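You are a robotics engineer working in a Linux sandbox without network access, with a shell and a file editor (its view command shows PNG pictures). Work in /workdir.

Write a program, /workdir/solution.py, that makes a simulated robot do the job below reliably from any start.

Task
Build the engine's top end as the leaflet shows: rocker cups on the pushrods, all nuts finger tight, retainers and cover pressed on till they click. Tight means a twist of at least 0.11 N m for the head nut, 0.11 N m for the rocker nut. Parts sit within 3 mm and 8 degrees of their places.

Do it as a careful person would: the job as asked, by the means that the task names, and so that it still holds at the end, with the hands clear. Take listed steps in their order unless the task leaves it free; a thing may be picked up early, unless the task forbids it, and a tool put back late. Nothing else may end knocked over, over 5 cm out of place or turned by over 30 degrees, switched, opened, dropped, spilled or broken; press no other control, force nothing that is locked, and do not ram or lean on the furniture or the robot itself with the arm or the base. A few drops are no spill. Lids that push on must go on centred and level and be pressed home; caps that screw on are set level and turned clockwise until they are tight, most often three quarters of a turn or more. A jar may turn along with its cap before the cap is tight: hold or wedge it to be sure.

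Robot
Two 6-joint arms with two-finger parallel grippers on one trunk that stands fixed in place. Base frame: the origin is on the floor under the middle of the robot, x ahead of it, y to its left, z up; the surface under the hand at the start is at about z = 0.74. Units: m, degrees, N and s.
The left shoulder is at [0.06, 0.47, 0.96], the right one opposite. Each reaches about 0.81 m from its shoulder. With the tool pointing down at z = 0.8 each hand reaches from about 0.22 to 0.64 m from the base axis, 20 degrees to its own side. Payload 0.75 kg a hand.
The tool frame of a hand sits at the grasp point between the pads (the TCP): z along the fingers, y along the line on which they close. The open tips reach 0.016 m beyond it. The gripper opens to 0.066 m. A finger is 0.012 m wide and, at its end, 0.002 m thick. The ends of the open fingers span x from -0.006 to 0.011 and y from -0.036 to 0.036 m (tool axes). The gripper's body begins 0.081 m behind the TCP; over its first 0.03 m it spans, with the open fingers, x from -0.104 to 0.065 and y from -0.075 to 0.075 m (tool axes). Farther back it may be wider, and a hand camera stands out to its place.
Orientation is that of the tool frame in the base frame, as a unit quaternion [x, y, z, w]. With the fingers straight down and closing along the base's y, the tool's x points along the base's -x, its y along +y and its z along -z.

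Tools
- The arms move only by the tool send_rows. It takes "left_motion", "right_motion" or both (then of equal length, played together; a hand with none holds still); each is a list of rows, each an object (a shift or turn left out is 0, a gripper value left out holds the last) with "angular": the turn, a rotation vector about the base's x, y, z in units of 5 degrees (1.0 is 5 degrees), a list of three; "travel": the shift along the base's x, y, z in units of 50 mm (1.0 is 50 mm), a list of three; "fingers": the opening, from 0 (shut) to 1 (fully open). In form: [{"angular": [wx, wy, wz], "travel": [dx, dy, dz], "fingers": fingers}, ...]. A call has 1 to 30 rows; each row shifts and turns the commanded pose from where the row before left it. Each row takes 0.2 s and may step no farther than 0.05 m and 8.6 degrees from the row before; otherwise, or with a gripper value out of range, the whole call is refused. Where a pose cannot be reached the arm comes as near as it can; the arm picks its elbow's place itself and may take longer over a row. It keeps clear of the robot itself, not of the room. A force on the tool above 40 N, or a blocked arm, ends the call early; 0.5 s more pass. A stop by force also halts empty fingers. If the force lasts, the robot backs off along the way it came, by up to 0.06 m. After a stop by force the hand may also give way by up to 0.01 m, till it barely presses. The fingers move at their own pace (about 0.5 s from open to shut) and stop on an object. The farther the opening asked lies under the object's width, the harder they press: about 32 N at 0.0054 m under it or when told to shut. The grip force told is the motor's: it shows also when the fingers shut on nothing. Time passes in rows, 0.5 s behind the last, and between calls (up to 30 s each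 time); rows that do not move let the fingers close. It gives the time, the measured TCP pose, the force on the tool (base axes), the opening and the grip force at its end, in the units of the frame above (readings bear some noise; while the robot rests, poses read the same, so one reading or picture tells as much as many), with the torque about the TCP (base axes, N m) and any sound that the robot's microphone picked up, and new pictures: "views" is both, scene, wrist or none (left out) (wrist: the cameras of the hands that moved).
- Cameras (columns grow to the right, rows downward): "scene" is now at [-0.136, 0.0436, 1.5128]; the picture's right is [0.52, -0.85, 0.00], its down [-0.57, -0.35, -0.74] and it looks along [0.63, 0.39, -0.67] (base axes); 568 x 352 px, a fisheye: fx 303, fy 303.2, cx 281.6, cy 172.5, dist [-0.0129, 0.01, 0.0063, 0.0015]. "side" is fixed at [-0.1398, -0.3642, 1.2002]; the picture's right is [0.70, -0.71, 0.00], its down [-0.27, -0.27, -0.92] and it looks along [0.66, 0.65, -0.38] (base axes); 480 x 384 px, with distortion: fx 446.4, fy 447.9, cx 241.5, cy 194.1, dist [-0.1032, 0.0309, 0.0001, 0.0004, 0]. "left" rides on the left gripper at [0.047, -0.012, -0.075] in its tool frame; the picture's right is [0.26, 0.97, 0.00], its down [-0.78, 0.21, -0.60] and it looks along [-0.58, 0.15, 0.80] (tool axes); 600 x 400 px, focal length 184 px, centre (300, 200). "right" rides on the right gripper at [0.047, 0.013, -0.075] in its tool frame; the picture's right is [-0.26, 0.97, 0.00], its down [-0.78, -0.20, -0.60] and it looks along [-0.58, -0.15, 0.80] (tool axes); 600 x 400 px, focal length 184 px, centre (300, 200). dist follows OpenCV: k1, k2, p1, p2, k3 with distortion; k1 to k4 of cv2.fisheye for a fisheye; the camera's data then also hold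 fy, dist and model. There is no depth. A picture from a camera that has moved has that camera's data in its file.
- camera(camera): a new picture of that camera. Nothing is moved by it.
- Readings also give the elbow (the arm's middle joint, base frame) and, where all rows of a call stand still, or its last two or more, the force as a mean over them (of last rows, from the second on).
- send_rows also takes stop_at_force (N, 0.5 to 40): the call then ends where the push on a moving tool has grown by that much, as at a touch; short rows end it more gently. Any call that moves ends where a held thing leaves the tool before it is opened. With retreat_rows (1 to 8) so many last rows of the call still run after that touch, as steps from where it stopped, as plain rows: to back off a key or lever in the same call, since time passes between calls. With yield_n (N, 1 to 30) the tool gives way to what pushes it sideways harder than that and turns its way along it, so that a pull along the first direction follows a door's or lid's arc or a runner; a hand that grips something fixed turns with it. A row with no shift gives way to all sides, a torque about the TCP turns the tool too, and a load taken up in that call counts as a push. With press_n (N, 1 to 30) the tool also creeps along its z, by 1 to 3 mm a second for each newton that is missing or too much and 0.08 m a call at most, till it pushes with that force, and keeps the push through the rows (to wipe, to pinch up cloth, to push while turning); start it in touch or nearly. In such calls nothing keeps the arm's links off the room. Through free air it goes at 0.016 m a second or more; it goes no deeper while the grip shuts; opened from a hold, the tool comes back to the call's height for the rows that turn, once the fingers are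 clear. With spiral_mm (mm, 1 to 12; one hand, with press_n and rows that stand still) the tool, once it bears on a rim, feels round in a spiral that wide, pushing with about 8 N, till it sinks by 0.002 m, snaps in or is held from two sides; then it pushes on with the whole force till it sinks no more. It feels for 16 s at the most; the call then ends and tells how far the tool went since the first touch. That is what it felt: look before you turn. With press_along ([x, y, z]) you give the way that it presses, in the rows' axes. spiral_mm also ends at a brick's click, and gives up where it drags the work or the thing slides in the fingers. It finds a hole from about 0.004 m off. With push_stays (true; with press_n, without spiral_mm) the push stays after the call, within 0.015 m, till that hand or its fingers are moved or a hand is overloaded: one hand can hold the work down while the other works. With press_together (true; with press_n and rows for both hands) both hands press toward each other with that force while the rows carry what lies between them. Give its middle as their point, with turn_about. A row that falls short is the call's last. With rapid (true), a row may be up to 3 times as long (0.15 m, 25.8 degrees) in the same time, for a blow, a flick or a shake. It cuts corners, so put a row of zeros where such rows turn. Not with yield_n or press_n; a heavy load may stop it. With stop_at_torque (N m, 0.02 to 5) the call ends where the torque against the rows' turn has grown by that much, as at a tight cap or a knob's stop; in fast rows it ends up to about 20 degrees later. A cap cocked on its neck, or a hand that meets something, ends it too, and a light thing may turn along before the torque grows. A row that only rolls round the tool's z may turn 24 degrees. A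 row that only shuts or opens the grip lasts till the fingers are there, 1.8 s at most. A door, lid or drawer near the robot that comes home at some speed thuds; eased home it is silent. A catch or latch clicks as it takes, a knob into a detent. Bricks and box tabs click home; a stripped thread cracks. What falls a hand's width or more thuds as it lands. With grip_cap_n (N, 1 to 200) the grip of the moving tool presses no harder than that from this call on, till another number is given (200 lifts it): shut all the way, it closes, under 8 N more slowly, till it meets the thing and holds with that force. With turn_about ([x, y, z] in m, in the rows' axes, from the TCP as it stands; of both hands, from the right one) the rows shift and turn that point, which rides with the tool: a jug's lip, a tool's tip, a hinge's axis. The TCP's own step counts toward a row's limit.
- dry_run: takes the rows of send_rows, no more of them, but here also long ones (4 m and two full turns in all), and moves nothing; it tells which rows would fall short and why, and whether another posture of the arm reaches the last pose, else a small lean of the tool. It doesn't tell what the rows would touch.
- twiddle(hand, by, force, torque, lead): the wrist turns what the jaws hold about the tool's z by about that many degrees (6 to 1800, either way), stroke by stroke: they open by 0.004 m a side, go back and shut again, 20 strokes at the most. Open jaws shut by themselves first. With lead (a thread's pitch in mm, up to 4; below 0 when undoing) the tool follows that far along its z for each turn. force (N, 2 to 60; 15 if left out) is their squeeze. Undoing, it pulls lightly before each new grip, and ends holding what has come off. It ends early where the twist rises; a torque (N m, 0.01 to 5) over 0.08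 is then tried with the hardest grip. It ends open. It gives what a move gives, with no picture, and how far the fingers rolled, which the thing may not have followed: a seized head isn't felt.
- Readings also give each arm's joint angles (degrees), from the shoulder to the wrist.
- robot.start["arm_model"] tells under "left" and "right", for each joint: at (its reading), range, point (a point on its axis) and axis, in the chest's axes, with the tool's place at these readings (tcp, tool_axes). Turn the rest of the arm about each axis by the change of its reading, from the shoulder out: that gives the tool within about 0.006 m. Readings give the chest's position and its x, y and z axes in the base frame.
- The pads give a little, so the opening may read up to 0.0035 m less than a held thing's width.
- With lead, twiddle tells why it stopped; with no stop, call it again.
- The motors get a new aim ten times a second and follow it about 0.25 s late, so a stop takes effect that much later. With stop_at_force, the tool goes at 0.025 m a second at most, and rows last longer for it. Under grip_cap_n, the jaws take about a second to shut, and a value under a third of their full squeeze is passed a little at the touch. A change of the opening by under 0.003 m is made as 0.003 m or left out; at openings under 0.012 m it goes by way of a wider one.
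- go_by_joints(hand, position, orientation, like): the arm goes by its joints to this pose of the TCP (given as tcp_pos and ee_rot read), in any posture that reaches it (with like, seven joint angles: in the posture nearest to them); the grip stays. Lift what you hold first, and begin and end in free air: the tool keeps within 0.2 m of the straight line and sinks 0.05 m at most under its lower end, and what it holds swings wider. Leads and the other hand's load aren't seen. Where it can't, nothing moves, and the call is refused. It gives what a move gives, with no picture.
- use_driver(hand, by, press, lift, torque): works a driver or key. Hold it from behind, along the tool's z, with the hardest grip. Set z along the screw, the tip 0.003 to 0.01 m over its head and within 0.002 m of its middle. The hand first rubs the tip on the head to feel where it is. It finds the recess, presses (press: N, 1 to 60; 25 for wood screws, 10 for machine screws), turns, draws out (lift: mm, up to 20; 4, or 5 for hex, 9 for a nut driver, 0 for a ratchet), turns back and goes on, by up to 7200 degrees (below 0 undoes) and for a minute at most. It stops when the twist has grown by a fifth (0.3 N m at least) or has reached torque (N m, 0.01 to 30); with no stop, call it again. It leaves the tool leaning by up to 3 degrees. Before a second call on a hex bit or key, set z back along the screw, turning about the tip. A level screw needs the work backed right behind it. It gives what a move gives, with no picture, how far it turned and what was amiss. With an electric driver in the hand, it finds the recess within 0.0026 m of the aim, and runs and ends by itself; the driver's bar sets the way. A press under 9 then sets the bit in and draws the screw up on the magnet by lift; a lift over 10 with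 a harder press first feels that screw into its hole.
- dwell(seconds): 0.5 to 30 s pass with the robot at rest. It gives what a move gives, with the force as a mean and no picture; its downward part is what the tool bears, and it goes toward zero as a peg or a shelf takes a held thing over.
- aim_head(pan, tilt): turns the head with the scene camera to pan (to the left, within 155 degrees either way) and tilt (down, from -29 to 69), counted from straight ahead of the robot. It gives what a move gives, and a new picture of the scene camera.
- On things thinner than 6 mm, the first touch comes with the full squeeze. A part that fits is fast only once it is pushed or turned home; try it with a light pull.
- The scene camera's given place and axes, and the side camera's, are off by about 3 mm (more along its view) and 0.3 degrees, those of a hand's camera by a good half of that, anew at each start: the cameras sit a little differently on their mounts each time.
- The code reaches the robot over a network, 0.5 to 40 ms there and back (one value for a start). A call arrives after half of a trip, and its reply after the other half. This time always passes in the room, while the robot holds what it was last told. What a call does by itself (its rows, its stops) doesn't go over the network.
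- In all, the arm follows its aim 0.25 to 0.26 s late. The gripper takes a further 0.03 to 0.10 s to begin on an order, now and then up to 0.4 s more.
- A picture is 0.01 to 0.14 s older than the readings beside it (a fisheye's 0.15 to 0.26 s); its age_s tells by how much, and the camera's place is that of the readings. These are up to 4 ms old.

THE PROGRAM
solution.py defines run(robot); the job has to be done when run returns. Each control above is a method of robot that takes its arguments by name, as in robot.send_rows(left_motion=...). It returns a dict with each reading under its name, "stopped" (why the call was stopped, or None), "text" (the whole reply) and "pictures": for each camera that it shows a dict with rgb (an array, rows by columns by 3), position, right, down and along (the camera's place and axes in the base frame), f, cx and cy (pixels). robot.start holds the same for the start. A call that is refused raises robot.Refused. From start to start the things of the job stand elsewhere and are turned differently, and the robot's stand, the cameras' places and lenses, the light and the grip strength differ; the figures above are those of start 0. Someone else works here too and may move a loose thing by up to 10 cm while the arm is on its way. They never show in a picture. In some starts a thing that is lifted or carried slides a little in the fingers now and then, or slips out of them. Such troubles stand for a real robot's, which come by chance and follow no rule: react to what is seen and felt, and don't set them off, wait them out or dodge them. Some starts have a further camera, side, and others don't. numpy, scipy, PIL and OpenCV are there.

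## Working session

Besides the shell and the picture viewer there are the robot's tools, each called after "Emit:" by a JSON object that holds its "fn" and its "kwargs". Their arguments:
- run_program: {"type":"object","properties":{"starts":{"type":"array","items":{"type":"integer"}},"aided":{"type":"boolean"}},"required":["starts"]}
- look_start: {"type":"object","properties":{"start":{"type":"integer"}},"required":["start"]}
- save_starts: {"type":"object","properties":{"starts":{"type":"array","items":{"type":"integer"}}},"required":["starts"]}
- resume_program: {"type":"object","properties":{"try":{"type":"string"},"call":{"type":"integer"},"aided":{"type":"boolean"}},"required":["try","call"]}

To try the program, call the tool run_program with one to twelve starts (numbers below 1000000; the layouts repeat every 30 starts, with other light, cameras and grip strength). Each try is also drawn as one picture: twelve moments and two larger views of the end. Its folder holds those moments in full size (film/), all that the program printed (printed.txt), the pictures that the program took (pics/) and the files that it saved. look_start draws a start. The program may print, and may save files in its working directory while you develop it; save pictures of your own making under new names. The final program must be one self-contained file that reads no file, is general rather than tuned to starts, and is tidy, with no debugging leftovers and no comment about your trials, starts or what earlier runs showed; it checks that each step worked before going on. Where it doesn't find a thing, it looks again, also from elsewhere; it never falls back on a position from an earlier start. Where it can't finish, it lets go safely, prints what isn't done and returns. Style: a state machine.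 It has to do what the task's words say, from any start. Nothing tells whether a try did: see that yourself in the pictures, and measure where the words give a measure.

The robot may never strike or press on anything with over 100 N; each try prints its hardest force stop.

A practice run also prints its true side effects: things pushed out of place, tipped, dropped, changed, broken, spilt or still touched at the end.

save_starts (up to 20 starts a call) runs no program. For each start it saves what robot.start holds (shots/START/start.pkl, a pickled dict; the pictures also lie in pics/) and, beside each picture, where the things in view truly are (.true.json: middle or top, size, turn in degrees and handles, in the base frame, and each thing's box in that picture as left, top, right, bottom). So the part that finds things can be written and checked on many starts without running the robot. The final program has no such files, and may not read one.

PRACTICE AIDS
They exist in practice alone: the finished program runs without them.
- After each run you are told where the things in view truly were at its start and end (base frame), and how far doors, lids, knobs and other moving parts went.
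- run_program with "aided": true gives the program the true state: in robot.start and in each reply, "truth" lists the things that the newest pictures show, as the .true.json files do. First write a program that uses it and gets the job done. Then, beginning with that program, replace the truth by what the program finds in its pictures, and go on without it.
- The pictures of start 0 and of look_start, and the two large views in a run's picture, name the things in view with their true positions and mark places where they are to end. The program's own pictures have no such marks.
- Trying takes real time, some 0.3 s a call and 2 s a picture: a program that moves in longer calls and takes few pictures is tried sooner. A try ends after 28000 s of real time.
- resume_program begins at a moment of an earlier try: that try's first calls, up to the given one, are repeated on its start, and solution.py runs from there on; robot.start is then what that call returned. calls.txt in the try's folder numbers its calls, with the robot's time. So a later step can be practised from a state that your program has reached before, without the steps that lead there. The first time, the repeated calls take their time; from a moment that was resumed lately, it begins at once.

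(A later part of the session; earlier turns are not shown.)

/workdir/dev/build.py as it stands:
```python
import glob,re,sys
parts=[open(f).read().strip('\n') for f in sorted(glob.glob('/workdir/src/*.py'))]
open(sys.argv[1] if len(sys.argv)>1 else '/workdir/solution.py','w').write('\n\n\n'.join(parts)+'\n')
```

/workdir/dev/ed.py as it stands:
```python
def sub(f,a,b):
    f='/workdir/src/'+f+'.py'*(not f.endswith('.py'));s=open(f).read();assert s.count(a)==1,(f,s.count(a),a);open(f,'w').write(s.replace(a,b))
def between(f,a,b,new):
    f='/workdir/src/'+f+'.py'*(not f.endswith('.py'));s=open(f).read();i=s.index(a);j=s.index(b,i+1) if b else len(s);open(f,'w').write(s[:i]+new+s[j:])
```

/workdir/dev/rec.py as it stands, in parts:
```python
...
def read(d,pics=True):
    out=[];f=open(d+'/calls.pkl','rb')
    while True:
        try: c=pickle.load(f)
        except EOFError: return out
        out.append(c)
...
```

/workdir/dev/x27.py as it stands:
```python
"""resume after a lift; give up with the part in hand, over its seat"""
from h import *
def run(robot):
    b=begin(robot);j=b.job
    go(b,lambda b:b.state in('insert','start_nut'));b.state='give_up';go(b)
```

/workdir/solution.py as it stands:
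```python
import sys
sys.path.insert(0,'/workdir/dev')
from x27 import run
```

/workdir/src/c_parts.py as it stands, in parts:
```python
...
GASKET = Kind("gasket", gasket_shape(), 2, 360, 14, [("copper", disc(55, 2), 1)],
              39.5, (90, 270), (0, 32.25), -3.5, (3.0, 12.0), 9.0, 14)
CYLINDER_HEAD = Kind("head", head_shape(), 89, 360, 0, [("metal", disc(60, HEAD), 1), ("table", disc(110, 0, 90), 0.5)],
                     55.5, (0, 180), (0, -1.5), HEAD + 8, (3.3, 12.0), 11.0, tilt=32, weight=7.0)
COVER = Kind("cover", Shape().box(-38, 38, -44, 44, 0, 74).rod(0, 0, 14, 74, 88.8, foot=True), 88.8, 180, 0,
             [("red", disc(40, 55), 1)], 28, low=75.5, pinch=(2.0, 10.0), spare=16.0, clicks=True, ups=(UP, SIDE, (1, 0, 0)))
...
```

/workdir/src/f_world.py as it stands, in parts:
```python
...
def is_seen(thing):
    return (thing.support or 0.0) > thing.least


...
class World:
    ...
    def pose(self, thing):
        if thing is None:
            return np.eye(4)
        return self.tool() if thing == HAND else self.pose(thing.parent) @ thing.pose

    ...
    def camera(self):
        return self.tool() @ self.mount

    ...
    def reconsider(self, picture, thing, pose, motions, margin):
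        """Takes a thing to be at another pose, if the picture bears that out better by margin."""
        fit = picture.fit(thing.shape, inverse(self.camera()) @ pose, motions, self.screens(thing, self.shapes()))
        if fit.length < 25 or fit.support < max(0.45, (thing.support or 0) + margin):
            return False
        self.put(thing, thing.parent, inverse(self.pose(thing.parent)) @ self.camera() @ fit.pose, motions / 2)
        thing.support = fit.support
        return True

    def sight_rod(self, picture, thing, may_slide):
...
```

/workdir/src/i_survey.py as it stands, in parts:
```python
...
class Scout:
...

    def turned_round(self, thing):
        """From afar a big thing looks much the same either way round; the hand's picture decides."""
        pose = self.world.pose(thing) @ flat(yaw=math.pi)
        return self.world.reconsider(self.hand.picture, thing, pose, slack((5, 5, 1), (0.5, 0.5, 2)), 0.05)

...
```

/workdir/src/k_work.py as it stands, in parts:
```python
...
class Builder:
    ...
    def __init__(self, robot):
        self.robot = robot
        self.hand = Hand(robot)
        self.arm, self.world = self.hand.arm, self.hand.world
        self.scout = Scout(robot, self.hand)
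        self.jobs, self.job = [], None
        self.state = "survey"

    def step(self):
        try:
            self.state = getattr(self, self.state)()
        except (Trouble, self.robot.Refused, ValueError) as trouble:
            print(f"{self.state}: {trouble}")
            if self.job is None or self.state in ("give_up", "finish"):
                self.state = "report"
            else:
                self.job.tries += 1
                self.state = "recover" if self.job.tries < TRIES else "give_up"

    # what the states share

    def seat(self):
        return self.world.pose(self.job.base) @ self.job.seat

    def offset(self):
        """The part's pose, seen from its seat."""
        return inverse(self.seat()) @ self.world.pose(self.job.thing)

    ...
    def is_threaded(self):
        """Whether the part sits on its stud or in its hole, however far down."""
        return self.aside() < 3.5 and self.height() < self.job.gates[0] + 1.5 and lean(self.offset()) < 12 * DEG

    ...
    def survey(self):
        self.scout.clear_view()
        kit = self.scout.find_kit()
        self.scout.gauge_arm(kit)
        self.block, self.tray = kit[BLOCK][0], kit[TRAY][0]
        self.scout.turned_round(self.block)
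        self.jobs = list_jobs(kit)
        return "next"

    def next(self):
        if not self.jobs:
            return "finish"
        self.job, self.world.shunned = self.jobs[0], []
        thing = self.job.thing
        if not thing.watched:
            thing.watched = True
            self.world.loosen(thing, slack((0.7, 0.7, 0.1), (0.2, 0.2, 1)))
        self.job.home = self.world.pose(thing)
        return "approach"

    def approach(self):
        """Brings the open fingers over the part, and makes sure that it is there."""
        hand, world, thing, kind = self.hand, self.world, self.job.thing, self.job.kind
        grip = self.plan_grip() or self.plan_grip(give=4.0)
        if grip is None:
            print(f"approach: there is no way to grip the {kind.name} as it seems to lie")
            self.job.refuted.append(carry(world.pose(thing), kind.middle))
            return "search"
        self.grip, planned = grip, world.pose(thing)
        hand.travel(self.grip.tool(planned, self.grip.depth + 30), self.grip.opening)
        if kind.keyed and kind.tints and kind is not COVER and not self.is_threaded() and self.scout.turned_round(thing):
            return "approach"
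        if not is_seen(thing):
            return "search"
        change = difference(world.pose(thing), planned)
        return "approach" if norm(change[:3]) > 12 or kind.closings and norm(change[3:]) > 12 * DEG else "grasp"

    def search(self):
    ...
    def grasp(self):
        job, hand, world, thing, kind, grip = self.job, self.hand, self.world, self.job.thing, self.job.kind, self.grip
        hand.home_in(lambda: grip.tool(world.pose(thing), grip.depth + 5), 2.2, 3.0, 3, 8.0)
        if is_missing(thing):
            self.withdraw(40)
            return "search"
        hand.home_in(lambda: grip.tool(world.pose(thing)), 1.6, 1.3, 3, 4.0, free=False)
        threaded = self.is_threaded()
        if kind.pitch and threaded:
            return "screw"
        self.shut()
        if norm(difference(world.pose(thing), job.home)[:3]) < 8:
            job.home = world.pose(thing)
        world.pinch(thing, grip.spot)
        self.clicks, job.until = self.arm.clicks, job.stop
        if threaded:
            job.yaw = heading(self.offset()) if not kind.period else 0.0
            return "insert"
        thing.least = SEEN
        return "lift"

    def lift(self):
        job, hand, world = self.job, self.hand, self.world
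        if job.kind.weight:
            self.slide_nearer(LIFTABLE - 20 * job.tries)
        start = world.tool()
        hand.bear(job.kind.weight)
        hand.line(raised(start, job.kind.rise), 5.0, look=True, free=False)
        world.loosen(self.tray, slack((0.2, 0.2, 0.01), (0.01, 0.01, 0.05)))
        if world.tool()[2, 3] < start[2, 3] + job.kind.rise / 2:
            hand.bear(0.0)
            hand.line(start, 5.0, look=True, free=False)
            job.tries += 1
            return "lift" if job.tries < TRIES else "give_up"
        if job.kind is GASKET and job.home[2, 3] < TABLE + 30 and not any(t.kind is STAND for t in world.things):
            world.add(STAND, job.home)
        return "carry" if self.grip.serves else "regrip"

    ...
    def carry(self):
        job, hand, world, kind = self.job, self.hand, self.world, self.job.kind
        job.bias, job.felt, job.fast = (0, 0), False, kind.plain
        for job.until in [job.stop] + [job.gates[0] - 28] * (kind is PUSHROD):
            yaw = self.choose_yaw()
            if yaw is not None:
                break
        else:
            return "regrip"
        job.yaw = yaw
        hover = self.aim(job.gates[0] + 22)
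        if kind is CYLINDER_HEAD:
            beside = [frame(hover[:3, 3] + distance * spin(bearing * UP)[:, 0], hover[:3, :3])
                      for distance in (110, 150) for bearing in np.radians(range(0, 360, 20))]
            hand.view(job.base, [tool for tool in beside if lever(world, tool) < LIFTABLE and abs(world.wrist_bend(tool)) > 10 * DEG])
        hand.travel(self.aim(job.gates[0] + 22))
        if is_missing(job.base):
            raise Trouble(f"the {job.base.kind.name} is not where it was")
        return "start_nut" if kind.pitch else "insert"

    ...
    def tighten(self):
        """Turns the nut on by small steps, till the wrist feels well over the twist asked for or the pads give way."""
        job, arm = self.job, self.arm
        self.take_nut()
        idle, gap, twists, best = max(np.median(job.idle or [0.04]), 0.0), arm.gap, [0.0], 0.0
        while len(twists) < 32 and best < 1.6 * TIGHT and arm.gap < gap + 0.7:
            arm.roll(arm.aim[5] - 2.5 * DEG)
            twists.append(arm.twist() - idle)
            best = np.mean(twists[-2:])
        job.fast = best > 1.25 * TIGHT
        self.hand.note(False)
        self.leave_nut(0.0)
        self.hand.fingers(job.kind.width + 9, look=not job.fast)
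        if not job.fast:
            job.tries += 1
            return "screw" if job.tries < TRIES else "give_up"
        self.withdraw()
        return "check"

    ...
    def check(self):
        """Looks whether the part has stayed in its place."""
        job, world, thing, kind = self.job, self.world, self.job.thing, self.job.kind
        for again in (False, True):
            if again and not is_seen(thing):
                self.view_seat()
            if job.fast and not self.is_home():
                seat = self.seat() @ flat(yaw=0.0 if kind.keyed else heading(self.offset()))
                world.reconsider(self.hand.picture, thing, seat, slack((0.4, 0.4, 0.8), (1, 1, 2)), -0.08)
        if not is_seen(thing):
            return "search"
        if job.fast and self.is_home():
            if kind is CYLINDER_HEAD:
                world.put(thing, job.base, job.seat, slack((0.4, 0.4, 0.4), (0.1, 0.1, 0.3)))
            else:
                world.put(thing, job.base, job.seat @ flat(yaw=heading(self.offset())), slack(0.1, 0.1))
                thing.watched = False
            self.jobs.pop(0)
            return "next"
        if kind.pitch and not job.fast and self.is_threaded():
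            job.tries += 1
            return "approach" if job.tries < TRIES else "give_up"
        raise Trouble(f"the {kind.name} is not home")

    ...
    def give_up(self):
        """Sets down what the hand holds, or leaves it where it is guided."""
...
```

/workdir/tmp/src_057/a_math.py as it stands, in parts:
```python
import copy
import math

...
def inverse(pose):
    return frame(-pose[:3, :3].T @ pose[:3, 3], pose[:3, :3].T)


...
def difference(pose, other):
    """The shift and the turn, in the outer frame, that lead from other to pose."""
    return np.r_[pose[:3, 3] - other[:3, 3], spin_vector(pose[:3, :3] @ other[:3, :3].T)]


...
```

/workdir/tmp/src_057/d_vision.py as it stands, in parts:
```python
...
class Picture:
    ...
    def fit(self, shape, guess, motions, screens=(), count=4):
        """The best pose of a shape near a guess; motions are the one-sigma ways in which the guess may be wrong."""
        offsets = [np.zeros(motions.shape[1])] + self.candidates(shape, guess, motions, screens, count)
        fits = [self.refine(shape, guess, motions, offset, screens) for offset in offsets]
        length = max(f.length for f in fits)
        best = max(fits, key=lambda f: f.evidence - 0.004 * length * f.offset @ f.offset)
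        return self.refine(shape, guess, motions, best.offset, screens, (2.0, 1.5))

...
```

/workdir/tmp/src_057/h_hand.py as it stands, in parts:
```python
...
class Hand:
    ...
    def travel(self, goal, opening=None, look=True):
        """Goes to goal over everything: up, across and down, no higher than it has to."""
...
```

```bash
cd /workdir/dev; cat > /tmp/e.py <<'E'
from ed import *
between('k_work','    def step(self):','    # what the states share','''    def step(self):
        ending = self.state in ("give_up", "finish", "report")
        try:
            self.state = getattr(self, self.state)()
        except (Trouble, self.robot.Refused, ValueError) as trouble:
            print(f"{self.state}: {trouble}")
            if ending or self.job is None:
                self.state = "report"
                return
            self.job.tries += 1
            self.state = "recover"
        if not ending and self.job and self.job.tries > TRIES:
            self.state = "give_up"

''')
sub('k_work','''        job.tries += 1
        if job.tries >= TRIES:
            return "give_up"
        around,''','''        job.tries += 1
        around,''')
sub('k_work','''        job.tries += 1
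        if job.tries >= TRIES:
            return "give_up"
        return "approach" if self.scout''','''        job.tries += 1
        return "approach" if self.scout''')
sub('k_work','return "lift" if job.tries < TRIES else "give_up"','return "lift"')
sub('k_work','return "screw" if job.tries < TRIES else "give_up"','return "screw"')
sub('k_work','return "approach" if job.tries < TRIES else "give_up"','return "approach"')
sub('k_work','''        if kind.keyed and kind.tints and kind is not COVER and not self.is_threaded() and self.scout.turned_round(thing):
            return "approach"
        if not is_seen(thing):
            return "search"
        change = difference(world.pose(thing), planned)
        return "approach" if norm(change[:3]) > 12 or kind.closings and norm(change[3:]) > 12 * DEG else "grasp"
''','''        if kind in (GASKET, CYLINDER_HEAD) and not self.is_threaded():
            self.scout.turned_round(thing)
        if not is_seen(thing):
            return "search"
        change = difference(world.pose(thing), planned)
        if norm(change[:3]) > 12 or kind.closings and norm(change[3:]) > 12 * DEG:
            self.job.tries += 1
            return "approach"
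        return "grasp"
''')
sub('i_survey','''    def turned_round(self, thing):''','''    def tell_way_round(self, thing):''')
sub('i_survey','''        return self.world.reconsider(self.hand.picture, thing, pose,''','''        self.world.reconsider(self.hand.picture, thing, pose,''')
sub('k_work','''            self.scout.turned_round(thing)''','''            self.scout.tell_way_round(thing)''')
sub('k_work','''        self.scout.turned_round(self.block)''','''        self.scout.tell_way_round(self.block)''')
sub('f_world','''        if fit.length < 25 or fit.support < max(0.45, (thing.support or 0) + margin):
            return False
        self.put(thing, thing.parent, inverse(self.pose(thing.parent)) @ self.camera() @ fit.pose, motions / 2)
        thing.support = fit.support
        return True
''','''        if fit.length >= 25 and fit.support >= max(0.45, (thing.support or 0) + margin):
            self.put(thing, thing.parent, inverse(self.pose(thing.parent)) @ self.camera() @ fit.pose, motions / 2)
            thing.support = fit.support
''')
sub('k_work','''        hand.travel(self.aim(job.gates[0] + 22))
        if is_missing''','''        hand.travel(self.aim(job.gates[0] + 22))
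        if is_missing''')
sub('k_work','''        hover = self.aim(job.gates[0] + 22)
        if kind is CYLINDER_HEAD:
            beside''','''        if kind is CYLINDER_HEAD:
            hover = self.aim(job.gates[0] + 22)
            beside''')
sub('k_work','''        self.jobs, self.job = [], None
''','''        self.block = self.tray = None
        self.jobs, self.job, self.grip = [], None, None
        self.clicks = 0    # heard before the present part was taken up
''')
sub('a_math','''import copy
''','''"""Builds the engine's top end with the left arm, part by part in the leaflet's order.

The head's camera finds the block, the tray and the big parts. From then on each picture of the hand's camera is matched
against the edges of all known things, and one filter keeps track of their poses and of the errors of the arm's readings.
Builder, at the end of the file, is the state machine:

    survey > next > approach > grasp > lift > carry > insert [> press] > release > check > next ... > finish > report
                                                    > start_nut > screw ... > tighten > check

A step that goes wrong leads to recover, search, regrip or find_block, and in the last resort to give_up.
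"""
import copy
''')
E
PYTHONPATH=. python3 /tmp/e.py; grep -n "reconsider\|turned_round\|TRIES" ../src/*.py h.py | cut -c1-170; cd ..; python3 dev/lint.py | tail -4; cat src/b_shape.py | grep -n '"""\|#' | cut -c1-200; grep -n '"""\|#' src/d_vision.py | cut -c1-200; sed -n 1,119p src/c_parts.py | grep -n '"""\|#' | cut -c1-200
```

```text
../src/f_world.py:239:    def reconsider(self, picture, thing, pose, motions, margin):
../src/i_survey.py:104:        self.world.reconsider(self.hand.picture, thing, pose, slack((5, 5, 1), (0.5, 0.5, 2)), 0.05)
../src/k_work.py:5:TRIES = 16
../src/k_work.py:76:        if not ending and self.job and self.job.tries > TRIES:
../src/k_work.py:512:                world.reconsider(self.hand.picture, thing, seat, slack((0.4, 0.4, 0.8), (1, 1, 2)), -0.08)
unused globals {'run'}
unknown attrs ['start', 'Refused', 'send_rows', 'go_by_joints', 'query', 'aim_head']
unused attrs []
long lines [] 2448
2:# ------------------------------------------------------------------ shapes
6:    """What a camera can see of a thing (edges, outlines of upright cylinders) and the room it fills."""
9:        self.edges = np.zeros((0, 7))      # point, direction, length
10:        self.outlines = np.zeros((0, 6))   # point on the axis, radius, side, length
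11:        self.balls = np.zeros((0, 4))      # middle, radius
12:        self.boxes = []                    # pose, half sizes
13:        self.cylinders = []                # x, y, radius, bottom, top
67:        """Takes in another shape that stands upright at pose."""
80:        """Points, directions and lengths of all edges and outlines, as seen from eye."""
95:        """Which of the points lie behind this shape, seen from eye."""
116:        """Points on the edges of its solids."""
127:        """The height of the shape over each point; far below where it is not over it."""
138:        """How far each point is from the shape; below zero inside it."""
2:# ------------------------------------------------------------------ seeing
5:# Log ratios against the table: red to green, brightness, blue to green; and how much they scatter.
19:    """Values of an image at an array of (column, row) places."""
26:    """Where a shape was found: its pose in the camera's frame, and how well it fits."""
30:        self.offset = offset      # from the guess, in sigmas
31:        self.spread = spread      # covariance of the offset
32:        self.support = support    # share of the visible outline that the picture bears out
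33:        self.length = length      # of the visible outline, in pixels
67:        """Takes the convex body round these points out of the picture's use."""
74:        """The picture with the edges wiped out that belong to these shapes at their poses, but for those behind a screen."""
84:        """The visible contour points of a shape at pose: their places, their directions, and their pixel lengths."""
99:        """Pixels, normals there, and how the pixels move with each of the motions."""
107:        """For each pixel: how far along its normal the likeliest edge lies, and how clear that is (0 to 1)."""
122:        """Draws the shape on to the edges near it."""
143:        """Offsets, within three sigma of the guess, at which the shape's outline runs with the picture's edges."""
173:        """The best pose of a shape near a guess; motions are the one-sigma ways in which the guess may be wrong."""
181:        """The colours as in TINTS; table lists points that lie mostly on the table."""
191:        """For each colour in TINTS, how likely each pixel is to show it."""
198:        """How much each pixel has the colour of a kind of thing: steel is bluer than both wood and table, brass yellower."""
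205:        """By how much more a stain fills the convex body round these points than a band round that."""
213:        """For each guess, the pose near it at which the shape's outline runs best with the picture's edges; the best first."""
1:# ------------------------------------------------------------------ the kit
2:# The engine's parts share their axes: x along the long side, y toward the pushrods, z up from the part's foot.
20:    """Its origin lies on the deck."""
87:    """Its origin lies on the board, in the middle of the row of head nuts."""
97:    """Its origin lies in the middle of the lower edge; it leans back toward y."""
107:    """Points spread over a level disc or ring."""
114:    """The pose of a shape that lies on level ground, its middle over the origin, with a direction of its own upward."""
```

```bash
cd /workdir/dev; cat > /tmp/e.py <<'E'
from ed import *
between('k_work','    def step(self):','    # what the states share','''    def step(self):
        ending = self.state in ("give_up", "finish", "report")
        try:
            self.state = getattr(self, self.state)()
            if not ending and self.job and self.job.tries > TRIES:
                self.state = "give_up"
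        except (Trouble, self.robot.Refused, ValueError) as trouble:
            print(f"{self.state}: {trouble}")
            if ending or self.job is None:
                self.state = "report"
            else:
                self.job.tries += 1
                self.state = "recover" if self.job.tries < 2 * TRIES else "give_up"

''')
E
PYTHONPATH=. python3 /tmp/e.py; cd ..; python3 dev/build.py; python3 -c "import ast;ast.parse(open('solution.py').read())"; cp solution.py tmp/solution_v2.py; wc solution.py; grep -n "open(\|truth\|pickle\|import " solution.py; awk '{ if (length($0)>140) n++ } END {print n" lines over 140"}' solution.py
```

```text
  2441  15466 125065 solution.py
12:import copy
13:import math
15:import cv2
16:import numpy as np
17:from scipy.spatial import cKDTree
18:from scipy.spatial.transform import Rotation
7 lines over 140
```

Emit:
{"fn": "run_program", "kwargs": {"starts": [122,123,124,125,126,127,128,129,130,131,132,133]}}

```text
start 122: the program ran to its end; ended at 1412 s after 604 calls; force stops 0; side effects: none; picture: runs/072_start122/film.png
truly, at the start (base frame, m): copper head gasket middle [0.33, 0.576, 0.755], turned -113.0 degrees; cylinder head middle [0.505, 0.534, 0.784], turned -65.0 degrees; valve spring middle [0.455, 0.174, 0.761], turned -108.0 degrees; engine pushrod middle [0.474, 0.041, 0.805], turned -108.0 degrees; rocker arm middle [0.394, 0.078, 0.757], turned -108.0 degrees; valve spring middle [0.439, 0.127, 0.761], turned -108.0 degrees; engine pushrod middle [0.457, -0.011, 0.805], turned -108.0 degrees; rocker arm middle [0.38, 0.036, 0.757], turned -108.0 degrees; head nut middle [0.341, 0.211, 0.761], turned -108.0 degrees; head nut middle [0.323, 0.156, 0.761], turned -108.0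 degrees; head nut middle [0.305, 0.101, 0.761], turned -108.0 degrees; head nut middle [0.287, 0.046, 0.761], turned -108.0 degrees; spring retainer middle [0.398, 0.193, 0.754], turned -108.0 degrees; rocker nut middle [0.393, -0.013, 0.757], turned -108.0 degrees; spring retainer middle [0.382, 0.145, 0.754], turned -108.0 degrees; rocker nut middle [0.336, 0.006, 0.757], turned -108.0 degrees
truly, at the end (base frame, m): locating dowel middle [0.445, 0.286, 0.824], turned -55.0 degrees; copper head gasket middle [0.456, 0.341, 0.823], turned -90.0 degrees; cylinder head middle [0.452, 0.34, 0.868], turned -91.0 degrees; valve spring middle [0.432, 0.361, 0.871], turned -120.0 degrees; engine pushrod middle [0.482, 0.361, 0.841], turned -61.0 degrees; rocker arm middle [0.457, 0.361, 0.9], turned -91.0 degrees; valve spring middle [0.431, 0.32, 0.871], turned -61.0 degrees; engine pushrod middle [0.481, 0.318, 0.841], turned -60.0 degrees; rocker arm middle [0.458, 0.319, 0.9], turned -92.0 degrees; head nut middle [0.412, 0.394, 0.865], turned -28.0 degrees; head nut middle [0.498, 0.286, 0.865], turned -95.0 degrees; head nut middle [0.412, 0.286, 0.865], turned -112.0 degrees; head nut middle [0.498, 0.394, 0.865], turned -89.0 degrees; spring retainer middle [0.432, 0.361, 0.886], turned 171.0 degrees; rocker nut middle [0.455, 0.319, 0.912], turned -101.0 degrees; spring retainer middle [0.431, 0.319, 0.886], turned -82.0 degrees
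The top end is built.

start 123: the program ran to its end; ended at 1398 s after 585 calls; force stops 0; side effects: none; picture: runs/072_start123/film.png
truly, at the start (base frame, m): copper head gasket middle [0.433, 0.564, 0.755], turned -105.0 degrees; cylinder head middle [0.593, 0.566, 0.784], turned -87.0 degrees; valve spring middle [0.488, 0.145, 0.761], turned -83.0 degrees; engine pushrod middle [0.561, 0.033, 0.805], turned -83.0 degrees; rocker arm middle [0.473, 0.032, 0.757], turned -83.0 degrees; valve spring middle [0.494, 0.095, 0.761], turned -83.0 degrees; engine pushrod middle [0.568, -0.022, 0.805], turned -83.0 degrees; rocker arm middle [0.478, -0.012, 0.757], turned -83.0 degrees; head nut middle [0.368, 0.131, 0.761], turned -83.0 degrees; head nut middle [0.375, 0.073, 0.761], turned -83.0 degrees; head nut middle [0.382, 0.016, 0.761], turned -83.0 degrees; head nut middle [0.389, -0.042, 0.761], turned -83.0 degrees; spring retainer middle [0.428, 0.138, 0.754], turned -83.0 degrees; rocker nut middle [0.511, -0.051, 0.757], turned -83.0 degrees; spring retainer middle [0.434, 0.088, 0.754], turned -83.0 degrees; rocker nut middle [0.452, -0.058, 0.757], turned -83.0 degrees
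truly, at the end (base frame, m): locating dowel middle [0.495, 0.286, 0.824], turned -60.0 degrees; copper head gasket middle [0.505, 0.34, 0.823], turned -90.0 degrees; cylinder head middle [0.502, 0.34, 0.868], turned -90.0 degrees; valve spring middle [0.482, 0.361, 0.871], turned -50.0 degrees; engine pushrod middle [0.532, 0.361, 0.841], turned -55.0 degrees; rocker arm middle [0.507, 0.361, 0.9], turned -90.0 degrees; valve spring middle [0.481, 0.319, 0.871], turned -60.0 degrees; engine pushrod middle [0.532, 0.32, 0.841], turned -160.0 degrees; rocker arm middle [0.508, 0.32, 0.9], turned -91.0 degrees; head nut middle [0.462, 0.394, 0.865], turned -95.0 degrees; head nut middle [0.548, 0.286, 0.865], turned -92.0 degrees; head nut middle [0.462, 0.286, 0.865], turned -57.0 degrees; head nut middle [0.548, 0.394, 0.865], turned -27.0 degrees; spring retainer middle [0.482, 0.361, 0.886], turned -50.0 degrees; rocker nut middle [0.506, 0.319, 0.912], turned -132.0 degrees; spring retainer middle [0.482, 0.319, 0.886], turned -56.0 degrees
The top end is built.

start 124: the program ran to its end; ended at 1342 s after 567 calls; force stops 0; side effects: none; picture: runs/072_start124/film.png
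truly, at the start (base frame, m): locating dowel middle [0.513, 0.194, 0.76], turned -93.0 degrees; locating dowel middle [0.51, 0.144, 0.76], turned -93.0 degrees; copper head gasket middle [0.322, 0.485, 0.755], turned -121.0 degrees; cylinder head middle [0.529, 0.512, 0.784], turned -83.0 degrees; valve spring middle [0.453, 0.197, 0.761], turned -93.0 degrees; engine pushrod middle [0.507, 0.075, 0.805], turned -93.0 degrees; rocker arm middle [0.419, 0.089, 0.757], turned -93.0 degrees; valve spring middle [0.45, 0.147, 0.761], turned -93.0 degrees; engine pushrod middle [0.504, 0.02, 0.805], turned -93.0 degrees; rocker arm middle [0.417, 0.044, 0.757], turned -93.0 degrees; head nut middle [0.333, 0.204, 0.761], turned -93.0 degrees; head nut middle [0.33, 0.146, 0.761], turned -93.0 degrees; head nut middle [0.327, 0.088, 0.761], turned -93.0 degrees; head nut middle [0.324, 0.03, 0.761], turned -93.0 degrees; spring retainer middle [0.393, 0.2, 0.754], turned -93.0 degrees; rocker nut middle [0.443, 0.001, 0.757], turned -93.0 degrees
truly, at the end (base frame, m): locating dowel middle [0.445, 0.394, 0.824], turned -121.0 degrees; locating dowel middle [0.445, 0.286, 0.824], turned -40.0 degrees; copper head gasket middle [0.456, 0.34, 0.823], turned -90.0 degrees; cylinder head middle [0.452, 0.34, 0.868], turned -90.0 degrees; valve spring middle [0.433, 0.361, 0.871], turned -127.0 degrees; engine pushrod middle [0.482, 0.36, 0.841], turned -60.0 degrees; rocker arm middle [0.457, 0.361, 0.9], turned -90.0 degrees; valve spring middle [0.432, 0.319, 0.871], turned -71.0 degrees; engine pushrod middle [0.481, 0.319, 0.841], turned -50.0 degrees; rocker arm middle [0.457, 0.319, 0.9], turned -91.0 degrees; head nut middle [0.412, 0.394, 0.865], turned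 -90.0 degrees; head nut middle [0.498, 0.286, 0.865], turned -152.0 degrees; head nut middle [0.412, 0.286, 0.865], turned -109.0 degrees; head nut middle [0.498, 0.394, 0.865], turned -87.0 degrees; spring retainer middle [0.432, 0.361, 0.886], turned 177.0 degrees; rocker nut middle [0.456, 0.319, 0.912], turned -100.0 degrees
The top end is built.

start 125: the program ran to its end; ended at 1354 s after 597 calls; force stops 0; side effects: none; picture: runs/072_start125/film.png
truly, at the start (base frame, m): locating dowel middle [0.536, 0.134, 0.76], turned -110.0 degrees; locating dowel middle [0.519, 0.087, 0.76], turned -110.0 degrees; copper head gasket middle [0.295, 0.498, 0.755], turned -93.0 degrees; cylinder head middle [0.499, 0.54, 0.784], turned -83.0 degrees; valve spring middle [0.479, 0.154, 0.761], turned -110.0 degrees; engine pushrod middle [0.495, 0.021, 0.805], turned -110.0 degrees; rocker arm middle [0.415, 0.06, 0.757], turned -110.0 degrees; valve spring middle [0.462, 0.107, 0.761], turned -110.0 degrees; engine pushrod middle [0.477, -0.031, 0.805], turned -110.0 degrees; rocker arm middle [0.4, 0.018, 0.757], turned -110.0 degrees; head nut middle [0.366, 0.194, 0.761], turned -110.0 degrees; head nut middle [0.347, 0.14, 0.761], turned -110.0 degrees; head nut middle [0.327, 0.085, 0.761], turned -110.0 degrees; head nut middle [0.307, 0.031, 0.761], turned -110.0 degrees; spring retainer middle [0.423, 0.174, 0.754], turned -110.0 degrees; rocker nut middle [0.413, -0.032, 0.757], turned -110.0 degrees
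truly, at the end (base frame, m): locating dowel middle [0.445, 0.394, 0.824], turned -90.0 degrees; locating dowel middle [0.445, 0.286, 0.824], turned -53.0 degrees; copper head gasket middle [0.455, 0.339, 0.823], turned -90.0 degrees; cylinder head middle [0.45, 0.341, 0.868], turned -90.0 degrees; valve spring middle [0.431, 0.361, 0.871], turned -89.0 degrees; engine pushrod middle [0.481, 0.362, 0.841], turned -60.0 degrees; rocker arm middle [0.456, 0.361, 0.9], turned -91.0 degrees; valve spring middle [0.431, 0.319, 0.871], turned -71.0 degrees; engine pushrod middle [0.481, 0.319, 0.841], turned -59.0 degrees; rocker arm middle [0.456, 0.319, 0.9], turned -94.0 degrees; head nut middle [0.412, 0.394, 0.865], turned -30.0 degrees; head nut middle [0.498, 0.286, 0.865], turned -100.0 degrees; head nut middle [0.412, 0.286, 0.865], turned -109.0 degrees; head nut middle [0.498, 0.394, 0.865], turned -85.0 degrees; spring retainer middle [0.43, 0.362, 0.886], turned -128.0 degrees; rocker nut middle [0.454, 0.32, 0.912], turned -99.0 degrees
The top end is built.

start 126: the program ran to its end; ended at 1434 s after 635 calls; force stops 0; side effects: none; picture: runs/072_start126/film.png
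truly, at the start (base frame, m): locating dowel middle [0.557, 0.115, 0.76], turned -110.0 degrees; locating dowel middle [0.541, 0.068, 0.76], turned -110.0 degrees; copper head gasket middle [0.325, 0.543, 0.755], turned -105.0 degrees; cylinder head middle [0.494, 0.54, 0.784], turned -111.0 degrees; valve spring middle [0.501, 0.135, 0.761], turned -110.0 degrees; engine pushrod middle [0.517, 0.002, 0.805], turned -110.0 degrees; rocker arm middle [0.438, 0.041, 0.757], turned -110.0 degrees; valve spring middle [0.484, 0.088, 0.761], turned -110.0 degrees; engine pushrod middle [0.499, -0.05, 0.805], turned -110.0 degrees; rocker arm middle [0.423, -0.001, 0.757], turned -110.0 degrees; head nut middle [0.388, 0.175, 0.761], turned -110.0 degrees; head nut middle [0.368, 0.121, 0.761], turned -110.0 degrees; head nut middle [0.349, 0.066, 0.761], turned -110.0 degrees; head nut middle [0.33, 0.011, 0.761], turned -110.0 degrees; spring retainer middle [0.444, 0.155, 0.754], turned -110.0 degrees; rocker nut middle [0.435, -0.05, 0.757], turned -110.0 degrees
truly, at the end (base frame, m): locating dowel middle [0.445, 0.394, 0.824], turned -80.0 degrees; locating dowel middle [0.445, 0.286, 0.824], turned -72.0 degrees; copper head gasket middle [0.454, 0.339, 0.823], turned -90.0 degrees; cylinder head middle [0.451, 0.34, 0.868], turned -90.0 degrees; valve spring middle [0.432, 0.361, 0.871], turned -69.0 degrees; engine pushrod middle [0.481, 0.361, 0.841], turned -59.0 degrees; rocker arm middle [0.457, 0.361, 0.9], turned -91.0 degrees; valve spring middle [0.431, 0.319, 0.871], turned -80.0 degrees; engine pushrod middle [0.48, 0.32, 0.841], turned -59.0 degrees; rocker arm middle [0.457, 0.319, 0.9], turned -90.0 degrees; head nut middle [0.412, 0.394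, 0.865], turned -29.0 degrees; head nut middle [0.498, 0.286, 0.865], turned -90.0 degrees; head nut middle [0.412, 0.286, 0.865], turned -109.0 degrees; head nut middle [0.498, 0.394, 0.865], turned -104.0 degrees; spring retainer middle [0.431, 0.361, 0.886], turned -90.0 degrees; rocker nut middle [0.455, 0.319, 0.912], turned -157.0 degrees
The top end is built.

start 127: the program ran to its end; ended at 1428 s after 599 calls; force stops 0; side effects: none; picture: runs/072_start127/film.png
truly, at the start (base frame, m): locating dowel middle [0.533, 0.158, 0.76], turned -99.0 degrees; locating dowel middle [0.526, 0.109, 0.76], turned -99.0 degrees; copper head gasket middle [0.311, 0.476, 0.755], turned -107.0 degrees; cylinder head middle [0.518, 0.572, 0.784], turned -63.0 degrees; valve spring middle [0.474, 0.167, 0.761], turned -99.0 degrees; engine pushrod middle [0.515, 0.039, 0.805], turned -99.0 degrees; rocker arm middle [0.43, 0.063, 0.757], turned -99.0 degrees; valve spring middle [0.467, 0.118, 0.761], turned -99.0 degrees; engine pushrod middle [0.507, -0.015, 0.805], turned -99.0 degrees; rocker arm middle [0.423, 0.018, 0.757], turned -99.0 degrees; head nut middle [0.355, 0.185, 0.761], turned -99.0 degrees; head nut middle [0.347, 0.128, 0.761], turned -99.0 degrees; head nut middle [0.338, 0.071, 0.761], turned -99.0 degrees; head nut middle [0.329, 0.013, 0.761], turned -99.0 degrees; spring retainer middle [0.415, 0.176, 0.754], turned -99.0 degrees; rocker nut middle [0.444, -0.028, 0.757], turned -99.0 degrees
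truly, at the end (base frame, m): locating dowel middle [0.445, 0.394, 0.824], turned -68.0 degrees; locating dowel middle [0.445, 0.286, 0.824], turned -53.0 degrees; copper head gasket middle [0.455, 0.34, 0.823], turned -90.0 degrees; cylinder head middle [0.452, 0.34, 0.868], turned -90.0 degrees; valve spring middle [0.433, 0.36, 0.871], turned -100.0 degrees; engine pushrod middle [0.481, 0.36, 0.841], turned -51.0 degrees; rocker arm middle [0.457, 0.361, 0.9], turned -91.0 degrees; valve spring middle [0.433, 0.318, 0.871], turned 6.0 degrees; engine pushrod middle [0.481, 0.319, 0.841], turned -51.0 degrees; rocker arm middle [0.458, 0.319, 0.9], turned -91.0 degrees; head nut middle [0.412, 0.394, 0.865], turned -90.0 degrees; head nut middle [0.498, 0.286, 0.865], turned -91.0 degrees; head nut middle [0.412, 0.286, 0.865], turned -110.0 degrees; head nut middle [0.498, 0.394, 0.865], turned -105.0 degrees; spring retainer middle [0.432, 0.36, 0.886], turned -126.0 degrees; rocker nut middle [0.456, 0.319, 0.912], turned -102.0 degrees
approach: there is no way to grip the head as it seems to lie
carry: the spring has left the fingers
The top end is built.

start 128: the program ran to its end; ended at 1338 s after 567 calls; force stops 0; side effects: none; picture: runs/072_start128/film.png
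truly, at the start (base frame, m): locating dowel middle [0.486, 0.192, 0.76], turned -79.0 degrees; locating dowel middle [0.495, 0.143, 0.76], turned -79.0 degrees; copper head gasket middle [0.299, 0.494, 0.755], turned -81.0 degrees; cylinder head middle [0.51, 0.551, 0.784], turned -122.0 degrees; valve spring middle [0.427, 0.18, 0.761], turned -79.0 degrees; engine pushrod middle [0.508, 0.074, 0.805], turned -79.0 degrees; rocker arm middle [0.42, 0.067, 0.757], turned -79.0 degrees; valve spring middle [0.436, 0.131, 0.761], turned -79.0 degrees; engine pushrod middle [0.519, 0.02, 0.805], turned -79.0 degrees; rocker arm middle [0.428, 0.023, 0.757], turned -79.0 degrees; head nut middle [0.309, 0.158, 0.761], turned -79.0 degrees; head nut middle [0.32, 0.101, 0.761], turned -79.0 degrees; head nut middle [0.331, 0.044, 0.761], turned -79.0 degrees; head nut middle [0.342, -0.013, 0.761], turned -79.0 degrees; spring retainer middle [0.368, 0.169, 0.754], turned -79.0 degrees; rocker nut middle [0.464, -0.013, 0.757], turned -79.0 degrees
truly, at the end (base frame, m): locating dowel middle [0.445, 0.394, 0.824], turned -80.0 degrees; locating dowel middle [0.445, 0.286, 0.824], turned -37.0 degrees; copper head gasket middle [0.456, 0.34, 0.823], turned -90.0 degrees; cylinder head middle [0.451, 0.34, 0.868], turned -90.0 degrees; valve spring middle [0.432, 0.361, 0.871], turned -90.0 degrees; engine pushrod middle [0.482, 0.361, 0.841], turned -49.0 degrees; rocker arm middle [0.456, 0.361, 0.9], turned -90.0 degrees; valve spring middle [0.431, 0.318, 0.871], turned -49.0 degrees; engine pushrod middle [0.481, 0.319, 0.841], turned -30.0 degrees; rocker arm middle [0.458, 0.319, 0.9], turned -91.0 degrees; head nut middle [0.412, 0.394, 0.865], turned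 -32.0 degrees; head nut middle [0.498, 0.286, 0.865], turned -30.0 degrees; head nut middle [0.412, 0.286, 0.865], turned -51.0 degrees; head nut middle [0.498, 0.394, 0.865], turned -27.0 degrees; spring retainer middle [0.431, 0.361, 0.886], turned -55.0 degrees; rocker nut middle [0.455, 0.319, 0.912], turned -104.0 degrees
check: the rocker is not home
The top end is built.

start 129: the program ran to its end; ended at 1354 s after 573 calls; force stops 0; side effects: none; picture: runs/072_start129/film.png
truly, at the start (base frame, m): locating dowel middle [0.501, 0.185, 0.76], turned -94.0 degrees; locating dowel middle [0.497, 0.136, 0.76], turned -94.0 degrees; copper head gasket middle [0.337, 0.532, 0.755], turned -55.0 degrees; cylinder head middle [0.524, 0.567, 0.784], turned -90.0 degrees; valve spring middle [0.441, 0.19, 0.761], turned -94.0 degrees; engine pushrod middle [0.492, 0.066, 0.805], turned -94.0 degrees; rocker arm middle [0.405, 0.082, 0.757], turned -94.0 degrees; valve spring middle [0.437, 0.14, 0.761], turned -94.0 degrees; engine pushrod middle [0.488, 0.011, 0.805], turned -94.0 degrees; rocker arm middle [0.401, 0.037, 0.757], turned -94.0 degrees; head nut middle [0.321, 0.198, 0.761], turned -94.0 degrees; head nut middle [0.317, 0.14, 0.761], turned -94.0 degrees; head nut middle [0.313, 0.083, 0.761], turned -94.0 degrees; head nut middle [0.309, 0.025, 0.761], turned -94.0 degrees; spring retainer middle [0.381, 0.194, 0.754], turned -94.0 degrees; rocker nut middle [0.427, -0.007, 0.757], turned -94.0 degrees
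truly, at the end (base frame, m): locating dowel middle [0.445, 0.394, 0.824], turned -89.0 degrees; locating dowel middle [0.445, 0.286, 0.824], turned -43.0 degrees; copper head gasket middle [0.454, 0.34, 0.823], turned -90.0 degrees; cylinder head middle [0.452, 0.34, 0.868], turned -90.0 degrees; valve spring middle [0.432, 0.362, 0.871], turned -19.0 degrees; engine pushrod middle [0.482, 0.361, 0.841], turned -73.0 degrees; rocker arm middle [0.457, 0.362, 0.9], turned -91.0 degrees; valve spring middle [0.433, 0.319, 0.871], turned -71.0 degrees; engine pushrod middle [0.482, 0.32, 0.841], turned -51.0 degrees; rocker arm middle [0.458, 0.319, 0.9], turned -91.0 degrees; head nut middle [0.412, 0.394, 0.865], turned -86.0 degrees; head nut middle [0.498, 0.286, 0.865], turned -95.0 degrees; head nut middle [0.412, 0.286, 0.865], turned -112.0 degrees; head nut middle [0.498, 0.394, 0.865], turned -86.0 degrees; spring retainer middle [0.432, 0.361, 0.886], turned 0.0 degrees; rocker nut middle [0.456, 0.319, 0.912], turned -102.0 degrees
The top end is built.

start 130: the program ran to its end; ended at 1506 s after 676 calls; force stops 0; side effects: none; picture: runs/072_start130/film.png
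truly, at the start (base frame, m): locating dowel middle [0.576, 0.115, 0.76], turned -99.0 degrees; locating dowel middle [0.568, 0.066, 0.76], turned -99.0 degrees; copper head gasket middle [0.326, 0.508, 0.755], turned -66.0 degrees; cylinder head middle [0.514, 0.572, 0.784], turned -114.0 degrees; valve spring middle [0.517, 0.124, 0.761], turned -99.0 degrees; engine pushrod middle [0.557, -0.004, 0.805], turned -99.0 degrees; rocker arm middle [0.472, 0.02, 0.757], turned -99.0 degrees; valve spring middle [0.509, 0.075, 0.761], turned -99.0 degrees; engine pushrod middle [0.549, -0.058, 0.805], turned -99.0 degrees; rocker arm middle [0.465, -0.024, 0.757], turned -99.0 degrees; head nut middle [0.398, 0.143, 0.761], turned -99.0 degrees; head nut middle [0.389, 0.086, 0.761], turned -99.0 degrees; head nut middle [0.38, 0.028, 0.761], turned -99.0 degrees; head nut middle [0.371, -0.029, 0.761], turned -99.0 degrees; spring retainer middle [0.457, 0.134, 0.754], turned -99.0 degrees; rocker nut middle [0.486, -0.07, 0.757], turned -99.0 degrees
truly, at the end (base frame, m): locating dowel middle [0.445, 0.394, 0.824], turned -79.0 degrees; locating dowel middle [0.445, 0.286, 0.824], turned -70.0 degrees; copper head gasket middle [0.454, 0.34, 0.823], turned -90.0 degrees; cylinder head middle [0.451, 0.34, 0.868], turned -90.0 degrees; valve spring middle [0.431, 0.361, 0.871], turned -90.0 degrees; engine pushrod middle [0.482, 0.362, 0.841], turned -51.0 degrees; rocker arm middle [0.457, 0.361, 0.9], turned -91.0 degrees; valve spring middle [0.431, 0.319, 0.871], turned -61.0 degrees; engine pushrod middle [0.482, 0.32, 0.841], turned -170.0 degrees; rocker arm middle [0.457, 0.319, 0.9], turned -91.0 degrees; head nut middle [0.412, 0.394, 0.865],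 turned -87.0 degrees; head nut middle [0.498, 0.286, 0.865], turned -104.0 degrees; head nut middle [0.412, 0.286, 0.865], turned -108.0 degrees; head nut middle [0.498, 0.394, 0.865], turned -28.0 degrees; spring retainer middle [0.431, 0.361, 0.886], turned -58.0 degrees; rocker nut middle [0.455, 0.319, 0.912], turned -135.0 degrees
insert: the retainer has swung round in the fingers
The top end is built.

start 131: the program ran to its end; ended at 1505 s after 667 calls; force stops 0; side effects: none; picture: runs/072_start131/film.png
truly, at the start (base frame, m): copper head gasket middle [0.355, 0.565, 0.755], turned -94.0 degrees; cylinder head middle [0.525, 0.578, 0.784], turned -75.0 degrees; engine pushrod middle [0.541, -0.025, 0.805], turned -106.0 degrees; rocker arm middle [0.459, 0.008, 0.757], turned -106.0 degrees; valve spring middle [0.502, 0.059, 0.761], turned -106.0 degrees; engine pushrod middle [0.526, -0.078, 0.805], turned -106.0 degrees; rocker arm middle [0.446, -0.035, 0.757], turned -106.0 degrees; head nut middle [0.4, 0.139, 0.761], turned -106.0 degrees; head nut middle [0.384, 0.083, 0.761], turned -106.0 degrees; head nut middle [0.369, 0.027, 0.761], turned -106.0 degrees; head nut middle [0.353, -0.029, 0.761], turned -106.0 degrees; spring retainer middle [0.458, 0.123, 0.754], turned -106.0 degrees; rocker nut middle [0.462, -0.083, 0.757], turned -106.0 degrees; spring retainer middle [0.444, 0.075, 0.754], turned -106.0 degrees; rocker nut middle [0.405, -0.067, 0.757], turned -106.0 degrees; valve cover middle [0.409, 0.751, 0.785], turned -93.0 degrees
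truly, at the end (base frame, m): locating dowel middle [0.495, 0.286, 0.824], turned -74.0 degrees; copper head gasket middle [0.505, 0.34, 0.823], turned -90.0 degrees; cylinder head middle [0.502, 0.34, 0.868], turned -90.0 degrees; engine pushrod middle [0.532, 0.362, 0.841], turned 170.0 degrees; rocker arm middle [0.507, 0.361, 0.9], turned -91.0 degrees; valve spring middle [0.483, 0.319, 0.871], turned -81.0 degrees; engine pushrod middle [0.532, 0.32, 0.841], turned -180.0 degrees; rocker arm middle [0.508, 0.318, 0.9], turned -91.0 degrees; head nut middle [0.462, 0.394, 0.865], turned -88.0 degrees; head nut middle [0.548, 0.286, 0.865], turned -110.0 degrees; head nut middle [0.462, 0.286, 0.865], turned -97.0 degrees; head nut middle [0.548, 0.394, 0.865], turned -88.0 degrees; spring retainer middle [0.482, 0.361, 0.886], turned -80.0 degrees; spring retainer middle [0.482, 0.319, 0.886], turned -80.0 degrees; valve cover middle [0.506, 0.34, 0.899], turned -90.0 degrees; gasket rest middle [0.355, 0.565, 0.747], turned -94.0 degrees
start_nut: the head nut does not sit on its stud
The top end is built.

start 132: the program ran to its end; ended at 1349 s after 577 calls; force stops 0; side effects: none; picture: runs/072_start132/film.png
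truly, at the start (base frame, m): locating dowel middle [0.493, 0.163, 0.76], turned -97.0 degrees; copper head gasket middle [0.242, 0.54, 0.755], turned -92.0 degrees; cylinder head middle [0.431, 0.635, 0.784], turned -98.0 degrees; valve spring middle [0.433, 0.17, 0.761], turned -97.0 degrees; engine pushrod middle [0.479, 0.044, 0.805], turned -97.0 degrees; rocker arm middle [0.392, 0.064, 0.757], turned -97.0 degrees; valve spring middle [0.428, 0.121, 0.761], turned -97.0 degrees; engine pushrod middle [0.473, -0.01, 0.805], turned -97.0 degrees; rocker arm middle [0.387, 0.02, 0.757], turned -97.0 degrees; head nut middle [0.314, 0.184, 0.761], turned -97.0 degrees; head nut middle [0.307, 0.127, 0.761], turned -97.0 degrees; head nut middle [0.301, 0.069, 0.761], turned -97.0 degrees; head nut middle [0.294, 0.012, 0.761], turned -97.0 degrees; spring retainer middle [0.374, 0.177, 0.754], turned -97.0 degrees; rocker nut middle [0.41, -0.025, 0.757], turned -97.0 degrees; spring retainer middle [0.368, 0.128, 0.754], turned -97.0 degrees
truly, at the end (base frame, m): locating dowel middle [0.395, 0.444, 0.824], turned -70.0 degrees; copper head gasket middle [0.405, 0.39, 0.823], turned -90.0 degrees; cylinder head middle [0.402, 0.39, 0.868], turned -90.0 degrees; valve spring middle [0.382, 0.411, 0.871], turned -80.0 degrees; engine pushrod middle [0.432, 0.411, 0.841], turned -62.0 degrees; rocker arm middle [0.408, 0.411, 0.9], turned -91.0 degrees; valve spring middle [0.382, 0.369, 0.871], turned -60.0 degrees; engine pushrod middle [0.432, 0.368, 0.841], turned -53.0 degrees; rocker arm middle [0.407, 0.369, 0.9], turned -91.0 degrees; head nut middle [0.362, 0.444, 0.865], turned -89.0 degrees; head nut middle [0.448, 0.336, 0.865], turned -93.0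 degrees; head nut middle [0.362, 0.336, 0.865], turned -99.0 degrees; head nut middle [0.448, 0.444, 0.865], turned -76.0 degrees; spring retainer middle [0.382, 0.411, 0.886], turned -60.0 degrees; rocker nut middle [0.405, 0.369, 0.912], turned -117.0 degrees; spring retainer middle [0.382, 0.369, 0.886], turned -70.0 degrees
The top end is built.

start 133: the program ran to its end; ended at 1610 s after 698 calls; force stops 0; side effects: none; picture: runs/072_start133/film.png
truly, at the start (base frame, m): locating dowel middle [0.483, 0.206, 0.76], turned -88.0 degrees; locating dowel middle [0.484, 0.156, 0.76], turned -88.0 degrees; copper head gasket middle [0.326, 0.496, 0.755], turned -74.0 degrees; cylinder head middle [0.527, 0.561, 0.784], turned -75.0 degrees; valve spring middle [0.423, 0.204, 0.761], turned -88.0 degrees; engine pushrod middle [0.487, 0.086, 0.805], turned -88.0 degrees; rocker arm middle [0.399, 0.093, 0.757], turned -88.0 degrees; valve spring middle [0.425, 0.154, 0.761], turned -88.0 degrees; engine pushrod middle [0.489, 0.031, 0.805], turned -88.0 degrees; rocker arm middle [0.4, 0.048, 0.757], turned -88.0 degrees; head nut middle [0.303, 0.199, 0.761], turned -88.0 degrees; head nut middle [0.305, 0.141, 0.761], turned -88.0 degrees; head nut middle [0.307, 0.083, 0.761], turned -88.0 degrees; head nut middle [0.309, 0.025, 0.761], turned -88.0 degrees; spring retainer middle [0.363, 0.202, 0.754], turned -88.0 degrees; rocker nut middle [0.43, 0.007, 0.757], turned -88.0 degrees
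truly, at the end (base frame, m): locating dowel middle [0.445, 0.286, 0.824], turned -52.0 degrees; copper head gasket middle [0.455, 0.34, 0.823], turned -90.0 degrees; cylinder head middle [0.451, 0.339, 0.868], turned -91.0 degrees; valve spring middle [0.432, 0.36, 0.871], turned 90.0 degrees; engine pushrod middle [0.481, 0.361, 0.841], turned -71.0 degrees; rocker arm middle [0.457, 0.36, 0.9], turned -91.0 degrees; valve spring middle [0.432, 0.319, 0.871], turned -77.0 degrees; engine pushrod middle [0.481, 0.318, 0.841], turned -59.0 degrees; rocker arm middle [0.457, 0.318, 0.9], turned -92.0 degrees; head nut middle [0.412, 0.394, 0.865], turned -90.0 degrees; head nut middle [0.498, 0.286, 0.865], turned -94.0 degrees; head nut middle [0.412, 0.286, 0.865], turned -117.0 degrees; head nut middle [0.498, 0.394, 0.865], turned -42.0 degrees; spring retainer middle [0.432, 0.361, 0.886], turned -19.0 degrees; rocker nut middle [0.455, 0.318, 0.912], turned -102.0 degrees; spring retainer middle [0.431, 0.319, 0.886], turned -58.0 degrees
insert: the spring has left the fingers
The top end is built.
```

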